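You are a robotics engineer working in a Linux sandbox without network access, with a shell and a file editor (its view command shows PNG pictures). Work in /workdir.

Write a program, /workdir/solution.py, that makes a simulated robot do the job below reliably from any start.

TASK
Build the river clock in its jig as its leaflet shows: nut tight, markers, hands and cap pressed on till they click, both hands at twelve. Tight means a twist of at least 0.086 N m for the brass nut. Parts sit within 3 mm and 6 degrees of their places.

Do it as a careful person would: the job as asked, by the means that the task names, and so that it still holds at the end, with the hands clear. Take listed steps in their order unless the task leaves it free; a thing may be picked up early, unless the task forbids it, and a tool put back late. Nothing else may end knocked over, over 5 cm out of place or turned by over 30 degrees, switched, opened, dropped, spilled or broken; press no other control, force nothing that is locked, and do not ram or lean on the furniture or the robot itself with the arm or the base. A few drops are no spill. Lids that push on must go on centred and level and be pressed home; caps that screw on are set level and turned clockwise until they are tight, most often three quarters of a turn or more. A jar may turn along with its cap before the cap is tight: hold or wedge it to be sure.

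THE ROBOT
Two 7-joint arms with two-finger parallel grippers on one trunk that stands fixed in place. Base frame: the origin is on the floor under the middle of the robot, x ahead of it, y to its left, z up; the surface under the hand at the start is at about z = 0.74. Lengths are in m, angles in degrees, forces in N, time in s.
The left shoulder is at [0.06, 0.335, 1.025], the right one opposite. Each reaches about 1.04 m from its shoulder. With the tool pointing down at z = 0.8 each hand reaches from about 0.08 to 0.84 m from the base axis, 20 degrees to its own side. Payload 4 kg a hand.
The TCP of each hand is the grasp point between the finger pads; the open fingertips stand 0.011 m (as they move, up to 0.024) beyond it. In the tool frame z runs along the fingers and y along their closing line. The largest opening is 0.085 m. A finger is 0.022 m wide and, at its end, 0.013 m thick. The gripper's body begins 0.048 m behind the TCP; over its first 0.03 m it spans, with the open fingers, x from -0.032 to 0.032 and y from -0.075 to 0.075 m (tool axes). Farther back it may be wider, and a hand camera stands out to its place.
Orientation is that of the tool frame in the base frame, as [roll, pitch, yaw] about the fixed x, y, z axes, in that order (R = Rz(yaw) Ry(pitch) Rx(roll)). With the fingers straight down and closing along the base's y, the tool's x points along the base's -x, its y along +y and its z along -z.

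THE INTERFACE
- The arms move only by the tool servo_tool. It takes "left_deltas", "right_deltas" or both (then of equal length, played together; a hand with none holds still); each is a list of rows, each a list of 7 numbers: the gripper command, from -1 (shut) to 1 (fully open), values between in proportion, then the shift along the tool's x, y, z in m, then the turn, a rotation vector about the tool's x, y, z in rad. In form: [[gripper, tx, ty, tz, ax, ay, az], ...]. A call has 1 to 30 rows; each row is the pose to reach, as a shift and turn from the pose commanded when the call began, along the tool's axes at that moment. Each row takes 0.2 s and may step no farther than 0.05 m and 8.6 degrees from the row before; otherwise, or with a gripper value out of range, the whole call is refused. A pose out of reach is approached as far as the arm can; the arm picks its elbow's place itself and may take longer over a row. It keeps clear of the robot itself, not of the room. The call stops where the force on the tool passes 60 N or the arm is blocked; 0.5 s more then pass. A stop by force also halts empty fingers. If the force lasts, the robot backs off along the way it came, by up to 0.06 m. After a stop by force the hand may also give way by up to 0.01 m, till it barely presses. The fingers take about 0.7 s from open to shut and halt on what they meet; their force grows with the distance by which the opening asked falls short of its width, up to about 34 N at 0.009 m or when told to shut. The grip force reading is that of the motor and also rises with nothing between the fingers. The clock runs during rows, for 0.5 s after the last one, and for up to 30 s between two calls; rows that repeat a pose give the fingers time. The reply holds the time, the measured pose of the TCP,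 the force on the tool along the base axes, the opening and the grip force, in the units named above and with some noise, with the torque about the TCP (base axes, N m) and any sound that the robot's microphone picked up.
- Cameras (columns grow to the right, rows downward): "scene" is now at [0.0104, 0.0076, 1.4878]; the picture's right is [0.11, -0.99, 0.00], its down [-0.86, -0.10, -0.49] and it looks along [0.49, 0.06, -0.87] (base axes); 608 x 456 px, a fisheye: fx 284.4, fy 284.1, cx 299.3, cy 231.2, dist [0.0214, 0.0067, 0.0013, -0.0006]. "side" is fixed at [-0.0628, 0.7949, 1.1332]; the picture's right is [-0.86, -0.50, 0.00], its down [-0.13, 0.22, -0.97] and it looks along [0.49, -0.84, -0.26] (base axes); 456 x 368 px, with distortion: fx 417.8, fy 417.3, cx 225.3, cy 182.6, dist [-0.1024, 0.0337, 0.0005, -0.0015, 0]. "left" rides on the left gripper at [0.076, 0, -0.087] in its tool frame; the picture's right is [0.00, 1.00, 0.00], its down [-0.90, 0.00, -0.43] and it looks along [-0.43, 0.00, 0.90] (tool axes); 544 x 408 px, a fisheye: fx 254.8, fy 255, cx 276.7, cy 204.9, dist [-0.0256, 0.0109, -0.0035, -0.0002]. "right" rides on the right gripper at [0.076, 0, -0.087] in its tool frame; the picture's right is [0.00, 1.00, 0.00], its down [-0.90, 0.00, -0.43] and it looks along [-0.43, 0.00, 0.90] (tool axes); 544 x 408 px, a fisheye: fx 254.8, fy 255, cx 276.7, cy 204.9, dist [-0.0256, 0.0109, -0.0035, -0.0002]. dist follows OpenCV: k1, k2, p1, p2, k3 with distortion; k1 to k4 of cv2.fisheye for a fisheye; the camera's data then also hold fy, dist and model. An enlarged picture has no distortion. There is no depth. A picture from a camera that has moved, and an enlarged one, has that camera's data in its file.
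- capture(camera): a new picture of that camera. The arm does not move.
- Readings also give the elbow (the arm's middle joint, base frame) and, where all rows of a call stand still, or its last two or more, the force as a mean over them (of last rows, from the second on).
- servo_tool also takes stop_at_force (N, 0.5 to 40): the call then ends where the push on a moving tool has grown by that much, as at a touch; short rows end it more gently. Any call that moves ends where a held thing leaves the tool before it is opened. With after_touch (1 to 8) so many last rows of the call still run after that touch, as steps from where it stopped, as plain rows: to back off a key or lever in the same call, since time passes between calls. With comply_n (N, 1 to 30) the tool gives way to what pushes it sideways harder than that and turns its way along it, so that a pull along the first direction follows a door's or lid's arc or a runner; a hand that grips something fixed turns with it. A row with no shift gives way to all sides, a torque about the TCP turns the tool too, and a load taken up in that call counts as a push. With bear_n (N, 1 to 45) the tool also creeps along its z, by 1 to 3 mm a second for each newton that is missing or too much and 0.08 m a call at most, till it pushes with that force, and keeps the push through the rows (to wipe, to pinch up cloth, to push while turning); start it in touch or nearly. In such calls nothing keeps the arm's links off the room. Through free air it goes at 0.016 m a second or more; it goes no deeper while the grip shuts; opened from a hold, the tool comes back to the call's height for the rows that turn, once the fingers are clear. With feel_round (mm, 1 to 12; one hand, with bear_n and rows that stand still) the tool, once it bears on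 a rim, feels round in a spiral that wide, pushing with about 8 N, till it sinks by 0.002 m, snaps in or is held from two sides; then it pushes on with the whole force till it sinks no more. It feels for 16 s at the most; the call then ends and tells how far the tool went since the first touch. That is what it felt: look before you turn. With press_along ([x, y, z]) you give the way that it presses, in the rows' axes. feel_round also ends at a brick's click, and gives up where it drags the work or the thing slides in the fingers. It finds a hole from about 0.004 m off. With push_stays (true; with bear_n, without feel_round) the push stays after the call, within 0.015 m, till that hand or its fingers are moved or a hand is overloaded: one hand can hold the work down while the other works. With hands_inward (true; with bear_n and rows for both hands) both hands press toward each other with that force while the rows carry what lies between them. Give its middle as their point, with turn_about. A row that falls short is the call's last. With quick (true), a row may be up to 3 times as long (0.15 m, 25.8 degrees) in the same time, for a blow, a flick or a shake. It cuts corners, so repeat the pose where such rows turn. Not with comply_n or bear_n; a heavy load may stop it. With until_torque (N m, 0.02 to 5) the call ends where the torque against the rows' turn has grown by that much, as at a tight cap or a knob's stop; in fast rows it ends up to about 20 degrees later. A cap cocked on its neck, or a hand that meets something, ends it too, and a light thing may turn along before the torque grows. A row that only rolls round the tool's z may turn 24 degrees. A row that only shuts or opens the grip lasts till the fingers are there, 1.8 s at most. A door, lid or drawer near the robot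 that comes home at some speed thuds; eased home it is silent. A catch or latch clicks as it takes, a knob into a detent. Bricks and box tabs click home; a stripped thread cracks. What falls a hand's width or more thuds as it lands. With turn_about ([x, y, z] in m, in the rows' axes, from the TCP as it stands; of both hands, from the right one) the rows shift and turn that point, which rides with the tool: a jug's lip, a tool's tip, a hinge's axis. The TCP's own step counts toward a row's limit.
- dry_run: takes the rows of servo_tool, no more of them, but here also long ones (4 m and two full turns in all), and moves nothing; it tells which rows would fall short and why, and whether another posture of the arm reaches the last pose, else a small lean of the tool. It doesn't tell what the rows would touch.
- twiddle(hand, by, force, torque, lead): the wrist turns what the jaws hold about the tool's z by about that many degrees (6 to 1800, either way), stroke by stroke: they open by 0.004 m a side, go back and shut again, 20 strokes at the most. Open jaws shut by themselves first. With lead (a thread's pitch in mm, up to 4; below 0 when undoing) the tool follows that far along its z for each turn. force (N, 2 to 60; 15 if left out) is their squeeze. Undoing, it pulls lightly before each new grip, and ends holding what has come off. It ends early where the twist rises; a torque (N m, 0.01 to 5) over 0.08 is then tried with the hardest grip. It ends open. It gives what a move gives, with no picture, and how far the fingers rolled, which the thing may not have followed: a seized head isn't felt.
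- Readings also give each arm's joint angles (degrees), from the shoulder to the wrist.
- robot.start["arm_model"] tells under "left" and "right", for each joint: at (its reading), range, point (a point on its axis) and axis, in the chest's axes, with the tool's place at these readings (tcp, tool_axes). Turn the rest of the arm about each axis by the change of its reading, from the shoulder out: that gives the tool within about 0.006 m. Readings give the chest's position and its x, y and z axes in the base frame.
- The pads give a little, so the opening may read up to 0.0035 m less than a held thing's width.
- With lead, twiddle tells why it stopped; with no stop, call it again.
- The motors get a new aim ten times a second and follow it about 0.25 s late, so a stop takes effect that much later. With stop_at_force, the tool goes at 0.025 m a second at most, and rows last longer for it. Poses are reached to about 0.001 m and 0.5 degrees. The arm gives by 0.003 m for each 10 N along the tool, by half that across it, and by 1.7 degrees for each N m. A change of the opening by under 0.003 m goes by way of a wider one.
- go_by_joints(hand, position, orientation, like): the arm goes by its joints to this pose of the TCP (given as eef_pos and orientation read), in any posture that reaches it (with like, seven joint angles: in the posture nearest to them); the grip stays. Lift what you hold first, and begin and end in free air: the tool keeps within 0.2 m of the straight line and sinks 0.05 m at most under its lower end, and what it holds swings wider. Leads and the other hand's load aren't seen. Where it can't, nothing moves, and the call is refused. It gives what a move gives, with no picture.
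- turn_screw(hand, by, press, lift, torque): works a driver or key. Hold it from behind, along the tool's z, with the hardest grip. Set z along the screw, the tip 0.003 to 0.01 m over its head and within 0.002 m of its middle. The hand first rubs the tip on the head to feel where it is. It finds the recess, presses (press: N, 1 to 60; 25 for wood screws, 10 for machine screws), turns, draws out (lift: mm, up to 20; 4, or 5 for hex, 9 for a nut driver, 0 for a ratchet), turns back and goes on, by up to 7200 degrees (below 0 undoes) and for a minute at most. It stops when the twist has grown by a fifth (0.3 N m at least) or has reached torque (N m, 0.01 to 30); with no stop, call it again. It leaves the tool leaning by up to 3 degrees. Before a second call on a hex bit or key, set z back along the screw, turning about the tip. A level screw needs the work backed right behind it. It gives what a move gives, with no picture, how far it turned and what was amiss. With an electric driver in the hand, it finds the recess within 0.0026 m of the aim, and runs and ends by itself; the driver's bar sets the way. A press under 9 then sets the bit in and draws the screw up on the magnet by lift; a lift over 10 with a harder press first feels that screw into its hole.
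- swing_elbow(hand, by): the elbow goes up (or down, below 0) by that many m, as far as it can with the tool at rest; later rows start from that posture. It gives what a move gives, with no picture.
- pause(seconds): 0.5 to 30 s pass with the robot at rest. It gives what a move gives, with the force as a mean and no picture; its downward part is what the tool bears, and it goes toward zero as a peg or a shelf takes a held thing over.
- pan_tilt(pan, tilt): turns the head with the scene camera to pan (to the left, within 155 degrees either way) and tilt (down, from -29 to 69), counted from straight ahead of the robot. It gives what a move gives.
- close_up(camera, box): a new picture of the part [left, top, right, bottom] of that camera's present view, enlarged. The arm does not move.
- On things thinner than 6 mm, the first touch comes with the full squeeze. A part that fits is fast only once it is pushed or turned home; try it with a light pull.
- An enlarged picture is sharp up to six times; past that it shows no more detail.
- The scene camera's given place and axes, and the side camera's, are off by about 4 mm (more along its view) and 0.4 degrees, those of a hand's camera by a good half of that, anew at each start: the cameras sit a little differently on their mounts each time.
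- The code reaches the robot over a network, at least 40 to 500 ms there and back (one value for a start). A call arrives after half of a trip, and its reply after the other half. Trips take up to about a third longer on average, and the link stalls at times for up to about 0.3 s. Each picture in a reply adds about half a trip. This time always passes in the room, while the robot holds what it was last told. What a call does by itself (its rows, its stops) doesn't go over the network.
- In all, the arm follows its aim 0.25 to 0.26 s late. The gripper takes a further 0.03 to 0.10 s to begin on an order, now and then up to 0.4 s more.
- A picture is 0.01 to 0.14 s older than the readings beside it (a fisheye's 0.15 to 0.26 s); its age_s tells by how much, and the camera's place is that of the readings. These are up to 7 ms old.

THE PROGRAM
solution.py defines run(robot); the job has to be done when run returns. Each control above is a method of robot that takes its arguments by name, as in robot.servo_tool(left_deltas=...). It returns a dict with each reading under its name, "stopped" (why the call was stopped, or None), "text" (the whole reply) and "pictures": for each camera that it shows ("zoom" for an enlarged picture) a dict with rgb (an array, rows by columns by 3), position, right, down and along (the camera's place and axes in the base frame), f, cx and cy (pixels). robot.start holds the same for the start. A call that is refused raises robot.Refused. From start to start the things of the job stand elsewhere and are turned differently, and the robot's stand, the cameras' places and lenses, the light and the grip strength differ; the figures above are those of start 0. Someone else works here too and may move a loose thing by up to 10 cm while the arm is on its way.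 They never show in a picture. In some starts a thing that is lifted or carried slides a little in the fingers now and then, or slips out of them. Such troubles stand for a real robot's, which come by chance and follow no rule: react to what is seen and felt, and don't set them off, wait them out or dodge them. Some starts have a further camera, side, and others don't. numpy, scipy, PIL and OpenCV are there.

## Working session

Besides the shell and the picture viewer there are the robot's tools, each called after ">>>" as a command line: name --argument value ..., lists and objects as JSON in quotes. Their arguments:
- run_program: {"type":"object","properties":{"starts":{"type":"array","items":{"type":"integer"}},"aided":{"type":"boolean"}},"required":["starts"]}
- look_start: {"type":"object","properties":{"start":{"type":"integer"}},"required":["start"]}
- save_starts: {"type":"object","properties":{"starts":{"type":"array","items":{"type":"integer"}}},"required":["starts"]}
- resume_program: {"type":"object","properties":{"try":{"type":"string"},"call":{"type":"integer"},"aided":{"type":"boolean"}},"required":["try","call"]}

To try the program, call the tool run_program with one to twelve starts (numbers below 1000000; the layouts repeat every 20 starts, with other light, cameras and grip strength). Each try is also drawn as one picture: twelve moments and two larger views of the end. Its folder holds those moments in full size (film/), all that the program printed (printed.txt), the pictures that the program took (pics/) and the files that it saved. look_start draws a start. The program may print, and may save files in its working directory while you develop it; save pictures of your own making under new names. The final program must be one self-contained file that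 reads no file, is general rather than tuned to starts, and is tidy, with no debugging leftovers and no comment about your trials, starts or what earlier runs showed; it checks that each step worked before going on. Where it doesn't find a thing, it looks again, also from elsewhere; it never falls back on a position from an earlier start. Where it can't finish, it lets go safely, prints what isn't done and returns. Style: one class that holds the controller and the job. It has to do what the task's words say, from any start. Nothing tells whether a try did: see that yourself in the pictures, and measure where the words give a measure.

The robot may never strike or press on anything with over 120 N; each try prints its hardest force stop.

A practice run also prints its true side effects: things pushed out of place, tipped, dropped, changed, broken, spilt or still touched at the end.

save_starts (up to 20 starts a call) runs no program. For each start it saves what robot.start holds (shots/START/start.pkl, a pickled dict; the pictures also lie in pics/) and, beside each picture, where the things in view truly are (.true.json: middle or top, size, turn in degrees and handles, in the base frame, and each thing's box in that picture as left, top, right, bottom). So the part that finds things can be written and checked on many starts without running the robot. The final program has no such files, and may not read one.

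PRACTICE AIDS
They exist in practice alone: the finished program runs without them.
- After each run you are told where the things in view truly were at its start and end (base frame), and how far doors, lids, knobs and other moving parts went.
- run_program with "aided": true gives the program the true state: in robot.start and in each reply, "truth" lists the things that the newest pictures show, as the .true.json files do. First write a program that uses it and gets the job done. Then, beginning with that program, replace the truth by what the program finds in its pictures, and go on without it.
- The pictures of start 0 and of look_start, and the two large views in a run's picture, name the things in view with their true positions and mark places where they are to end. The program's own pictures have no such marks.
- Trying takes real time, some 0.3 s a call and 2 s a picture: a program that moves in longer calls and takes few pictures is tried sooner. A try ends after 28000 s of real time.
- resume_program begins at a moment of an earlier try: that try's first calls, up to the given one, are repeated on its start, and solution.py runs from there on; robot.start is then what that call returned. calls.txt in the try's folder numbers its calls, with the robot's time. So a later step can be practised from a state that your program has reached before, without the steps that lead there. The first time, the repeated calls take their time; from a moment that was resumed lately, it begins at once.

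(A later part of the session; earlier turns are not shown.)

>>> run_program --starts '[4]' --aided true

```text
start 4: the program ran to its end; ended at 1503 s after 710 calls; force stops 0; side effects: none; picture: runs/039_start4/film.png
truly, at the start (base frame, m): clock movement middle [0.38, 0.289, 0.772], turned -98.0 degrees; river dial middle [0.546, 0.268, 0.799], turned -111.0 degrees; rubber washer middle [0.614, -0.104, 0.757], turned -89.0 degrees; steel washer middle [0.55, -0.104, 0.757], turned -89.0 degrees; brass hour marker middle [0.375, -0.071, 0.755], turned -98.0 degrees; maple hour marker middle [0.37, -0.108, 0.755], turned -98.0 degrees; maple hour marker middle [0.364, -0.146, 0.755], turned -98.0 degrees; brass hour marker middle [0.358, -0.183, 0.755], turned -98.0 degrees; maple hour marker middle [0.353, -0.221, 0.755], turned -98.0 degrees; maple hour marker middle [0.347, -0.259, 0.755], turned -98.0 degrees; brass hour marker middle [0.417, -0.077, 0.755], turned -98.0 degrees; maple hour marker middle [0.411, -0.114, 0.755], turned -98.0 degrees; maple hour marker middle [0.406, -0.152, 0.755], turned -98.0 degrees; brass hour marker middle [0.4, -0.189, 0.755], turned -98.0 degrees; maple hour marker middle [0.394, -0.227, 0.755], turned -98.0 degrees; maple hour marker middle [0.389, -0.265, 0.755], turned -98.0 degrees
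truly, at the end (base frame, m): clock movement middle [0.466, 0.07, 0.821], turned -90.0 degrees; river dial middle [0.472, 0.07, 0.817], turned -91.0 degrees; rubber washer middle [0.465, 0.07, 0.806], turned -164.0 degrees; steel washer middle [0.525, -0.063, 0.741], turned -120.0 degrees; brass hour marker middle [0.464, 0.004, 0.831], turned -115.0 degrees; maple hour marker middle [0.483, 0.016, 0.831], turned 104.0 degrees; maple hour marker middle [0.498, 0.029, 0.831], turned -33.0 degrees; brass hour marker middle [0.383, -0.12, 0.761], turned 9.0 degrees; maple hour marker middle [0.436, 0.04, 0.835], turned -68.0 degrees; maple hour marker middle [0.499, 0.134, 0.831], turned -157.0 degrees; brass hour marker middle [0.403, 0.071, 0.824], turned -104.0 degrees; maple hour marker middle [0.51, 0.037, 0.831], turned -26.0 degrees; maple hour marker middle [0.528, -0.002, 0.763], turned -166.0 degrees; brass hour marker middle [0.523, 0.031, 0.833], turned -36.0 degrees; maple hour marker middle [0.434, 0.016, 0.824], turned -102.0 degrees; maple hour marker middle [0.522, 0.101, 0.824], turned 9.0 degrees
rubber washer: forced drop
steel washer: forced drop
steel washer: the fingers missed it
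SKIPPED steel washer
nut: forced drop
nut: the fingers missed it
SKIPPED nut
marker 12: forced drop
marker 12: the fingers missed it
SKIPPED marker 12
marker 3: forced drop
marker 3: the right arm: stopped in row 3 (right hand): the arm was blocked (upper arm on something outside); the commanded pose is now the measured one
SKIPPED marker 3
marker 6: forced drop
marker 9: forced drop
marker 9: the right arm: stopped in row 8 (right hand): the arm was blocked (upper arm on something outside); the commanded pose is now the measured one
SKIPPED marker 9
marker 4: forced drop
marker 5: forced drop
marker 5: the fingers missed it
SKIPPED marker 5
marker 7: the fingers missed it
marker 7: the fingers missed it
SKIPPED marker 7
marker 8: the fingers met something on their way down
marker 8: it won't stand up
SKIPPED marker 8
marker 10: forced drop
marker 10: the right arm: out of reach
SKIPPED marker 10
marker 11: forced drop
marker 1: the fingers met something on their way down
marker 1: the fingers missed it
SKIPPED marker 1
marker 2: forced drop
marker 2: the fingers missed it
SKIPPED marker 2
dial check: the dial doesn't sit right in the jig
dial check: the dial doesn't sit right in the jig
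Not done: dial check, hour hand, minute hand, cap
t 1502.6 calls 710
```

```bash
cd /workdir; wc -l dev/clock.py; sed -n 1,520p dev/clock.py
```

```text
1444 dev/clock.py
"""Build the river clock in its jig, step by step as its leaflet shows.

The left hand sets the movement and the dial, the right hand all the small parts. Things are
first spotted in a top view of the bench, then measured by fitting their outlines to close-ups
of a hand camera, and at last set home by touch. A part that slips out of the fingers is found
by what has changed in the pictures, stood up again and then set like any other.

Lengths are in m and angles in degrees. The pose of a thing is [x, y, z, yaw]; the yaw of the
jig and of the dial points to twelve o'clock. The yaw of a tool is that of its x axis.
"""

import itertools
from contextlib import suppress
from functools import partial
from types import SimpleNamespace

import cv2
import numpy as np
from scipy import ndimage
from scipy.optimize import linear_sum_assignment
from scipy.spatial.transform import Rotation

MM = 0.001
UP = np.array([0.0, 0.0, 1.0])
TRIES = 8

# The robot.
FULL_OPENING = 0.085
CAMERA_PLACE = np.array([0.076, 0.0, -0.087])
CAMERA_TURN = Rotation.from_euler("zy", [90, -25.5], degrees=True)
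INWARD = {"left": -90, "right": 90}
PARKING = {"left": (0.4, 0.52, 1.04), "right": (0.45, -0.27, 1.04)}
ELBOW_UP = [10, 15, 0, 95, 0, 70, 90]
LEAN_YAW, LEAST_LEAN, MOST_LEAN = 133, -20, 55

# Heights of the bench and of what stands on it.
BENCH = 0.74
BOARD = BENCH + 8 * MM
HOLDER = BENCH + 14 * MM
TRAY = BENCH + 16 * MM
POCKET = BENCH + 49 * MM
RISER = BENCH + 50 * MM
POSTS = BENCH + 68 * MM
FACE = BENCH + 86 * MM
THREAD_TOP = BENCH + 95 * MM
SHAFT_TIP = BENCH + 113 * MM
CRUISE = BENCH + 175 * MM

# Sizes of the large parts.
CASE_WIDTH, CASE_HEIGHT, BUSH_WIDTH = 56 * MM, 16 * MM, 8 * MM
DIAL_RADIUS, DIAL_THICKNESS, HOUR_RADIUS = 90 * MM, 18 * MM, 63 * MM
JIG_BERTH = 0.135
CLASP_GAP, CLASP_LEAN, CLASP_FORCE = 35 * MM, 22, 12
NUT_TORQUE, NUT_LEAD = 0.13, 1.0

# The least score of an outline that counts as found.
FOUND = 0.25


def small_part(looks, blade=(), **millimetres):
    """Describe a small part. Its origin lies under its head or hub, on its axis.

    looks: its length, width (mm), brightness and redness in a top view of its tray
    blade: half width, shoulder and tip of a clock hand (mm)
    radius, wall, bore: the shape of its head or hub; top: its height with chamfer or dome
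    stem, shank: length and radius of a marker's stem
    seat: height of its origin over the bench once it is home
    bite: height of the gripping fingertips over its origin
    entry: how near to its seat it must be to have found its hole or shaft
    """
    sizes = {"bore": 0, "stem": 0, "shank": 0, "top": millimetres["wall"], **millimetres}
    part = SimpleNamespace(looks=np.array(looks), blade=np.array(blade) * MM,
                           **{name: size * MM for name, size in sizes.items()})
    part.seat += BENCH
    part.drums = [(part.radius, 0, part.wall), (part.shank, -part.stem, 0)][:2 if part.stem else 1]
    part.middle = np.array([part.blade[2] - part.radius if blade else 0, 0,
                            part.wall - part.stem]) / 2
    return part


RUBBER = small_part((29, 27, -0.8, 0.05), radius=14, wall=3, bore=4.25, seat=65, bite=-6, entry=12)
STEEL = small_part((25, 24, 0.3, 0.1), radius=11.5, wall=2, bore=4.25, seat=86, bite=-5, entry=7)
NUT = small_part((24, 21, -0.1, 1.25), radius=9.4, wall=6, bore=4.25, seat=88, bite=-2.5, entry=9)
BRASS = small_part((20, 18, 0.0, 1.3), radius=8, wall=5.5, top=7, stem=10, shank=4.6, seat=86,
                   bite=0.8, entry=7)
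MAPLE = small_part((16, 14.5, 0.45, 0.45), radius=6, wall=5.5, top=7, stem=10, shank=3.3, seat=86,
                   bite=0.8, entry=7)
HOUR = small_part((47, 18, 0.6, 0.1), (5.3, 29, 37.8), radius=6.7, wall=6.5, bore=2.8, seat=95.3,
                  bite=1, entry=4)
MINUTE = small_part((60, 18, 0.6, 0.1), (3.9, 43, 51.5), radius=6.7, wall=6.5, bore=2.0,
                    seat=102.2, bite=1, entry=4)
CAP = small_part((17.5, 14, -0.15, 1.05), radius=6.3, wall=6.3, top=8, seat=108.3, bite=0.8,
                 entry=3)


# --- Geometry ------------------------------------------------------------------------------------

def tool(yaw, lean=0):
    """The orientation of a tool whose fingers point down, and by a lean toward its camera."""
    return Rotation.from_euler("xyz", [180, -lean, yaw], degrees=True)


def yawed(angle):
    return Rotation.from_euler("z", angle, degrees=True)


def tumbled(yaw, tilt):
    """The orientation of a part whose top is tilted toward its yaw."""
    return Rotation.from_euler("ZY", [yaw, tilt], degrees=True)


def toward(angle):
    return yawed(angle).apply([1.0, 0.0, 0.0])


def bearing(vector):
    return float(np.degrees(np.arctan2(vector[1], vector[0])))


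def wrap(angle, period=360):
    return (angle + period / 2) % period - period / 2


def at(point, z):
    """The point at another height."""
    return np.array([point[0], point[1], z])


def apart(a, b):
    """The level distance between two points."""
    return float(np.hypot(a[0] - b[0], a[1] - b[1]))


def outside(point, low, high):
    """The level distance of a point from the rectangle between two corners."""
    return apart(point, np.clip(point[:2], low, high))


def through(eye, point, z):
    """Where the line of sight from an eye through a point reaches a height."""
    return eye + (point - eye) * (z - eye[2]) / (point[..., 2:] - eye[2])


def fingertip(opening):
    """How far the fingertips stand beyond the TCP at an opening."""
    return np.sqrt(0.057 ** 2 - (opening / 2 - 0.0055) ** 2) - 0.0324


def line(hand, corners, step):
    """Evenly spaced tool poses along some others; the wrist turns the way that it has room for."""
    middle, poses = np.array([180, 0, INWARD[hand] / 2]), []
    for (start, first), (end, last) in zip(corners, corners[1:]):
        a, b = (middle + wrap(turn.as_euler("xyz", degrees=True) - middle) for turn in (first, last))
        count = int(max(np.linalg.norm(end - start) / step, np.linalg.norm(b - a) / 7)) + 1
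        poses += [(start + (end - start) * share,
                   Rotation.from_euler("xyz", a + (b - a) * share, degrees=True))
                  for share in np.arange(1, count + 1) / count]
    return poses


def block(centre, top, radius=0, half=(0, 0), yaw=0, bottom=0):
    """An obstacle: an upright box, widened all round by a radius."""
    return SimpleNamespace(centre=np.array(centre[:2]), top=top, bottom=bottom, radius=radius,
                           half=np.array(half), axes=yawed(yaw).as_matrix()[:2, :2])


# The leaflet stands behind the jig, and the bench ends on the right.
KEEP_OUT = [block((0.84, 0.2), BENCH + 0.25, half=(0.2, 0.3)),
            block((0.5, -0.7), BENCH + 0.8, half=(0.6, 0.23))]


def part_block(part, pose):
    return block(pose[:3] + part.middle[0] * toward(pose[3]), pose[2] + part.top, part.radius,
                 (part.middle[0], 0), pose[3], pose[2])


def beside(obstacle, points):
    """The level distance of points from an obstacle, below 0 inside it."""
    out = np.abs((points[..., :2] - obstacle.centre) @ obstacle.axes) - obstacle.half
    return np.linalg.norm(out.clip(0), axis=-1) + out.max(-1).clip(None, 0) - obstacle.radius


def overlap(obstacles, points):
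    """How deep points lie in the obstacles, with a margin at their sides."""
    z = points[..., 2]
    return np.max([np.min([2.5 * MM - beside(one, points), one.top - z, z - one.bottom], 0)
                   for one in obstacles], 0).clip(0)


def gripper_hull(gap):
    """Points of the gripper and its camera in tool axes, from the middle between the fingertips."""
    inner = gap / 2 / MM
    sections = [(0, 11, inner, inner + 10), (7, 11, inner, inner + 13), (16, 11, inner, inner + 13),
                (30, 12, inner, inner + 20), (50, 20, 0, inner + 38), (72, 34, 0, 70),
                (100, 40, 0, 70), (140, 48, 0, 60), (200, 50, 0, 50), (270, 55, 0, 55)]
    points = [(x, side * y, -back) for back, deep, near, far in sections for side in (-1, 1)
              for x in (-deep, 0, deep) for y in np.linspace(near, far, 3)]
    points += itertools.product((70, 100), (-30, 0, 30), (-90, -130, -180))
    return np.array(points) * MM


# --- Outlines: rows of a point and the direction of the edge there, in a thing's own frame -------

def arc(radius, z, centre=(0, 0), first=0, last=360, count=40):
    angle = np.radians(first + (last - first) * (np.arange(count) + 0.5) / count)
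    cos, sin, zero = np.cos(angle), np.sin(angle), np.zeros(count)
    points = np.stack([centre[0] + radius * cos, centre[1] + radius * sin, z + zero], 1)
    return np.stack([points, np.stack([-sin, cos, zero], 1)], 1)


def chain(corners, count=8):
    corners = np.array(corners, float)
    share = (np.arange(count)[:, None] + 0.5) / count
    return np.concatenate([
        np.stack([a + (b - a) * share, np.tile((b - a) / np.linalg.norm(b - a), (count, 1))], 1)
        for a, b in zip(corners, corners[1:])])


def frame(near, far, side, z):
    return chain([(near, -side, z), (far, -side, z), (far, side, z), (near, side, z),
                  (near, -side, z)], 12)


def jig_outline():
    posts = [arc(7 * MM, 67 * MM, (49.5 * MM * x, 49.5 * MM * y), count=10)
             for x in (-1, 1) for y in (-1, 1)]
    rims = [frame(-half, half, half, 54 * MM) for half in (28.7 * MM, 37.8 * MM)]
    return np.concatenate([frame(-99.5 * MM, 80.5 * MM, 85 * MM, 16 * MM), *rims, *posts])


def case_outline(eye):
    """The movement's black case against its ground, as seen from eye."""
    half, chamfer, sides = CASE_WIDTH / 2, 1.5 * MM, []
    for angle in (0, 90, 180, 270):
        z = chamfer if eye @ toward(angle) > half else CASE_HEIGHT - chamfer
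        sides.append(chain(yawed(angle).apply([(half, -0.9 * half, z), (half, 0.9 * half, z)]), 16))
    return np.concatenate(sides)


def hole_radius(hour):
    return 3.65 * MM if hour % 3 else 5 * MM


def marker(hour):
    return MAPLE if hour % 3 else BRASS


def dial_outline(marked=False):
    """The round part of the dial's rim, and its holes or the markers in them."""
    edges = [arc(DIAL_RADIUS, 0, first=-150, last=150, count=90)]
    for hour in range(12):
        radius, z = (marker(hour).radius, 3 * MM) if marked else (hole_radius(hour), 0)
        edges.append(arc(radius, z, HOUR_RADIUS * toward(-30 * hour), count=8))
    return np.concatenate(edges)


def blade_outline(part):
    half, shoulder, tip = part.blade
    corners = [(part.radius, half), (shoulder, half), (tip, 0), (shoulder, -half),
               (part.radius, -half)]
    return chain([(*corner, 3 * MM) for corner in corners])


def part_outline(part, eye):
    """An upright small part as seen from eye."""
    if part.blade.size:
        edges = [arc(part.radius, part.wall, count=24), blade_outline(part)]
    else:
        near = bearing(eye)
        edges = [arc(part.radius, part.wall, first=near + 90, last=near + 270, count=24),
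                 arc(part.radius, 0, first=near - 90, last=near + 90, count=16)]
    if part.bore:
        edges.append(arc(part.bore, part.wall, count=16))
    return np.concatenate(edges)


def tumbled_outline(part, turn, eye):
    """What is seen from eye of a small part that lies any way, about its middle, in base axes."""
    eye = turn.inv().apply(eye) / np.linalg.norm(eye)
    merged = 50 if part.blade.size else 0
    edges = [blade_outline(part)] if part.blade.size else []
    for radius, low, high in part.drums:
        count = round(2 * np.pi * radius / MM)
        edges += [arc(radius, high, count=count),
                  arc(radius, low, first=merged, last=360 - merged, count=count)]
        edges += [chain([at(radius * toward(bearing(eye) + side), z) for z in (low, high)],
                        round((high - low) / MM)) for side in (-90, 90)]
    if part.bore:
        edges.append(arc(part.bore, part.wall * (eye[2] > 0), count=round(6 * part.bore / MM)))
    edges = np.concatenate(edges)
    rays = edges[:, :1] + np.array([[0.7], [1.5], [3], [5], [8], [12]]) * MM * eye
    aside, z = np.hypot(rays[..., 0], rays[..., 1]), rays[..., 2]
    hidden = np.any([(aside < radius - 0.1 * MM) & (low + 0.1 * MM < z) & (z < high - 0.1 * MM)
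                     for radius, low, high in part.drums], (0, 2))
    length = np.linalg.norm(np.cross(edges[:, 1], eye), axis=1) * ~hidden
    edges = edges[np.diff(np.floor(np.cumsum(length)), prepend=0) > 0]
    return (edges - [part.middle, [0, 0, 0]]) @ turn.as_matrix().T


def finger_outline(opening):
    """The pads' ends in the tool frame."""
    inner, z, half = opening / 2 - 0.4 * MM, fingertip(opening) - 2.5 * MM, 11 * MM
    outer = inner + 7.5 * MM
    return np.concatenate([
        chain([(half, side * outer, z - 5 * MM), (half, side * outer, z), (half, side * inner, z),
               (-half, side * inner, z), (-half, side * inner, z - 18 * MM)])
        for side in (-1, 1)])


# --- Pictures ------------------------------------------------------------------------------------

def project(view, points):
    """The pixels of points in a close-up."""
    ray = (points - view.origin) @ view.axes
    return (view.centre + view.f * ray[..., :2] / np.maximum(ray[..., 2:], MM)).astype("f4")


def placed(outline, poses):
    """Both ends of every small piece of an outline, for every pose."""
    x, y, z = np.moveaxis(np.stack([outline[:, 0], outline[:, 0] + outline[:, 1] * MM], 1), -1, 0)
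    yaw = np.radians(poses[:, 3, None, None])
    cos, sin = np.cos(yaw), np.sin(yaw)
    turned = np.stack([cos * x - sin * y, sin * x + cos * y, z + 0 * yaw], -1)
    return turned + poses[:, None, None, :3]


def edge_tensor(view, blur):
    """The squares of a picture's gradients, at a blur in pixels."""
    blur = max(1.2, blur)
    soft = cv2.GaussianBlur(np.log(view.rgb.astype("f4") + 12), (0, 0), blur)
    du, dv = (cv2.Sobel(soft, -1, *order, scale=blur / 8) for order in ((1, 0), (0, 1)))
    return np.dstack([(du * du).mean(2), (du * dv).mean(2), (dv * dv).mean(2)])


def edge_scores(view, tensor, outline, poses):
    """How well the picture's edges run along the outline, for every pose."""
    ends = project(view, placed(outline, poses))
    way = ends[:, :, 1] - ends[:, :, 0]
    u, v = np.moveaxis(way / (np.linalg.norm(way, axis=-1, keepdims=True) + 1e-9), -1, 0)
    sample = cv2.remap(tensor, np.ascontiguousarray(ends[:, :, 0]), None, cv2.INTER_LINEAR)
    uu, uv, vv = np.moveaxis(sample, -1, 0)
    along = uu * u * u + 2 * uv * u * v + vv * v * v
    across, along = np.sqrt(np.abs(uu + vv - along)), np.sqrt(np.abs(along))
    return (across / (across + 0.06) - along / (along + 0.06)).mean(1)


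def fit(view, outline, guess, spans, step):
    """The pose within spans of a guess at which an outline fits a view best, and its score."""
    best, spans = np.array(guess, float), np.array(spans, float)
    pixels = view.f / ((best[:3] + outline[:, 0].mean(0) - view.origin) @ view.axes[:, 2])
    unit = np.array([1, 1, 1, np.degrees(1 / np.hypot(*outline[:, 0, :2].T).max())])
    while True:
        tensor = edge_tensor(view, 0.7 * step * pixels)
        counts = np.ceil(spans / (step * unit) - 1e-6).astype(int)
        grid = np.array(list(itertools.product(*(range(-n, n + 1) for n in counts))))
        poses = best + grid * step * unit
        batches = np.array_split(poses, len(poses) * len(outline) // 100000 + 1)
        scores = np.concatenate([edge_scores(view, tensor, outline, batch) for batch in batches])
        best = poses[scores.argmax()]
        if step * pixels < 0.5 or step < 0.1 * MM:
            return best, float(scores.max())
        spans, step = (spans > 0) * unit * step, step / 2


def fit_solid(view, outline_from, guess, spans, step):
    """Like fit, for an outline that depends on where in the thing's frame it is seen from."""
    def outline(pose):
        return outline_from(yawed(-pose[3]).apply(view.origin - pose[:3]))

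    rough, _ = fit(view, outline(np.array(guess)), guess, spans, step)
    finer = np.where(np.array(spans) > 0, [step, step, step, 3], 0)
    return fit(view, outline(rough), rough, finer, step / 2)


def fit_tumbled(views, part, guess):
    """How a small part lies near a guess of its middle, from two views."""
    def match(middle, yaw, tilt):
        turn, spots, scores, counts = tumbled(yaw, tilt), [], [], []
        grid = np.mgrid[-span:span + 1, -span:span + 1, :1, :1].reshape(4, -1).T * step
        for view, tensor in zip(views, tensors):
            outline = tumbled_outline(part, turn, view.origin - middle)[::thinning]
            tried = edge_scores(view, tensor, outline, grid + [*middle, 0])
            spots.append(middle + grid[tried.argmax(), :3])
            scores.append(tried.max())
            counts.append(len(outline) * thinning)
        slopes = [(view.origin - spot) / (view.origin - spot)[2] for view, spot in zip(views, spots)]
        gap, closing = spots[0] - spots[1], slopes[0] - slopes[1]
        rise = -(gap @ closing) / (closing @ closing)
        miss = np.linalg.norm(gap + rise * closing)
        middle = np.mean(spots, 0) + rise * np.mean(slopes, 0)
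        evidence = (np.array(scores) - 0.15) @ counts - 2 * max(0, miss / MM - 2)
        return SimpleNamespace(evidence=evidence, score=np.mean(scores), middle=middle, yaw=yaw,
                               tilt=tilt, up=turn.apply(UP), origin=middle - turn.apply(part.middle))

    tilts = range(0, 91 if part.bore else 181, 18)
    if part.blade.size:
        tilts = (-30, -15, 0, 15, 30, 165, 180, 195)
    found = [SimpleNamespace(middle=guess, yaw=yaw, tilt=tilt) for tilt in tilts
             for yaw in (range(0, 360, 15) if tilt % 180 or part.blade.size else [0])]
    for step, span, thinning, turns, kept in ((1.5 * MM, 11, 2, [0], 6), (0.8 * MM, 3, 1, [-9, 0, 9], 3),
                                              (0.4 * MM, 4, 1, [-4, 0, 4], 1)):
        tensors = [edge_tensor(view, 0.7 * step * view.f / np.linalg.norm(view.origin - guess))
                   for view in views]
        found = sorted((match(one.middle, one.yaw + yaw, one.tilt + tilt) for one in found
                        for yaw in turns for tilt in turns), key=lambda one: -one.evidence)[:kept]
    return found[0]


def top_view(views, z):
    """The views joined to a picture of the bench at one height, 1 mm a pixel, and its points."""
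    x, y = np.meshgrid(np.arange(0.27, 0.78, MM), np.arange(-0.46, 0.54, MM), indexing="ij")
    points = np.stack([x, y, np.full_like(x, z)], -1)
    picture, nearest = np.zeros(points.shape, "f4"), np.ones(x.shape)
    for view in views:
        pixels = project(view, points)
        middle = (np.array(view.rgb.shape[1::-1]) - 1) / 2
        off_middle = np.abs(pixels / middle - 1).max(-1)
        better = off_middle < nearest
        picture[better] = cv2.remap(view.rgb, pixels, None, cv2.INTER_LINEAR)[better]
        nearest[better] = off_middle[better]
    return picture + 1, points


def blobs(mask, picture, points, least, most):
    """The patches of a mask with an area (square mm) between two bounds, the largest first."""
    labels, _ = ndimage.label(ndimage.binary_opening(mask, np.ones((4, 4))))
    found = []
    for number, box in enumerate(ndimage.find_objects(labels), 1):
        inside = labels[box] == number
        if least <= inside.sum() <= most:
            spots = points[box][inside]
            middle, sides, angle = cv2.minAreaRect((spots[:, :2] / MM).astype("f4"))
            found.append(SimpleNamespace(
                area=len(spots), centre=at(np.array(middle) * MM, spots[0, 2]),
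                length=max(sides) + 1, width=min(sides) + 1,
                yaw=wrap(angle + 90 * (sides[1] > sides[0]), 180),
                colour=picture[box][inside].mean(0)))
    return sorted(found, key=lambda blob: -blob.area)


def best_view(views, point):
    """The view that has a point nearest to its middle."""
    return min(views, key=lambda view: np.abs(
        project(view, point) / view.rgb.shape[1::-1] - 0.5).max())


def spot_jig(views):
    """The jig's rough pose, from its two red pins; None if it isn't seen."""
    picture, points = top_view(views, RISER)
    red, green, blue = np.moveaxis(picture, -1, 0)
    pins = blobs((red > 2.2 * green) & (red > 2.2 * blue), picture, points, 30, 900)
    for a, b in itertools.combinations(pins[:6], 2):
        if 0.04 < apart(a.centre, b.centre) < 0.065:
            yaw = wrap(bearing(a.centre - b.centre) + 90, 180)
            guess = at((a.centre + b.centre) / 2 + 84 * MM * toward(yaw), BENCH)
            pose, score = fit(best_view(views, guess), jig_outline(), [*guess, yaw],
                              [0.015, 0.015, 0, 15], 3 * MM)
            if score > 0.6 * FOUND:
                return pose
    return None


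def spot_movement(views):
    """The movement's rough pose, from its black case; None if it isn't seen."""
    picture, points = top_view(views, BENCH + CASE_HEIGHT / 2)
    soft = cv2.blur(picture, (3, 3))
    most, least = soft.max(-1), soft.min(-1)
    dark = (most < 0.6 * np.median(most[most > 2])) & (most < 1.5 * least) & (most > 2)
    for blob in blobs(dark, picture, points, 1200, 7000):
        guess = at(blob.centre, BENCH)
        pose, score = fit_solid(best_view(views, guess), case_outline, [*guess, blob.yaw],
                                [0.015, 0.015, 0, 45], 3 * MM)
        if score > 1.4 * FOUND:
            return pose
    return None


def fit_dial(view, guess, span):
    """The pose of the dial's face near a point, whichever way it is turned, and its score."""
    rim, _ = fit(view, arc(DIAL_RADIUS, 0), [*guess, 0], [span, span, 0, 0], 3 * MM)
    return fit(view, dial_outline(), rim, [4 * MM, 4 * MM, 0, 180], 2 * MM)


def spot_dial(views):
    """The rough pose of the dial's face, from its blue river; None if it isn't seen."""
    for ground in (RISER, BENCH):
        picture, points = top_view(views, ground + DIAL_THICKNESS)
        river = picture[..., 2] > 1.25 * picture[..., 0] + 10
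        for blob in blobs(river, picture, points, 1500, 15000):
            pose, score = fit_dial(best_view(views, blob.centre), blob.centre, 0.04)
            if score > 0.8 * FOUND:
                return pose
    return None


def tray_green(picture):
    red, green, blue = np.moveaxis(picture, -1, 0)
    return (green > 1.18 * red) & (green > 1.03 * blue)


def spot_trays(views, stock):
    """The markers' holder and the parts board, as obstacles."""
    holes = np.array([pose[:2] for part, pose in stock if part.stem])
    middle, sides, yaw = cv2.minAreaRect((holes / MM).astype("f4"))
    holder = block(np.array(middle) * MM, HOLDER, half=(np.array(sides) / 2 + 22) * MM, yaw=yaw)
    picture, points = top_view(views, BOARD)
    boards = blobs(tray_green(picture) & (beside(holder, points) > 6 * MM), picture, points,
                   8000, 60000)
    return [holder] + [block(board.centre, BOARD, half=(board.length * MM / 2, board.width * MM / 2),
                             yaw=board.yaw) for board in boards]


def spot_changes(view, earlier, known):
    """Points in line of sight with what a view shows and an earlier one from there didn't.

    known: the parts that have been set, with their poses
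    """
    (picture, points), (before, _) = top_view([view], TRAY), top_view([earlier], TRAY)
    now, then = (cv2.GaussianBlur(np.log(one + 12), (0, 0), 1) for one in (picture, before))
    near = np.ones((3, 3), "u1")
```

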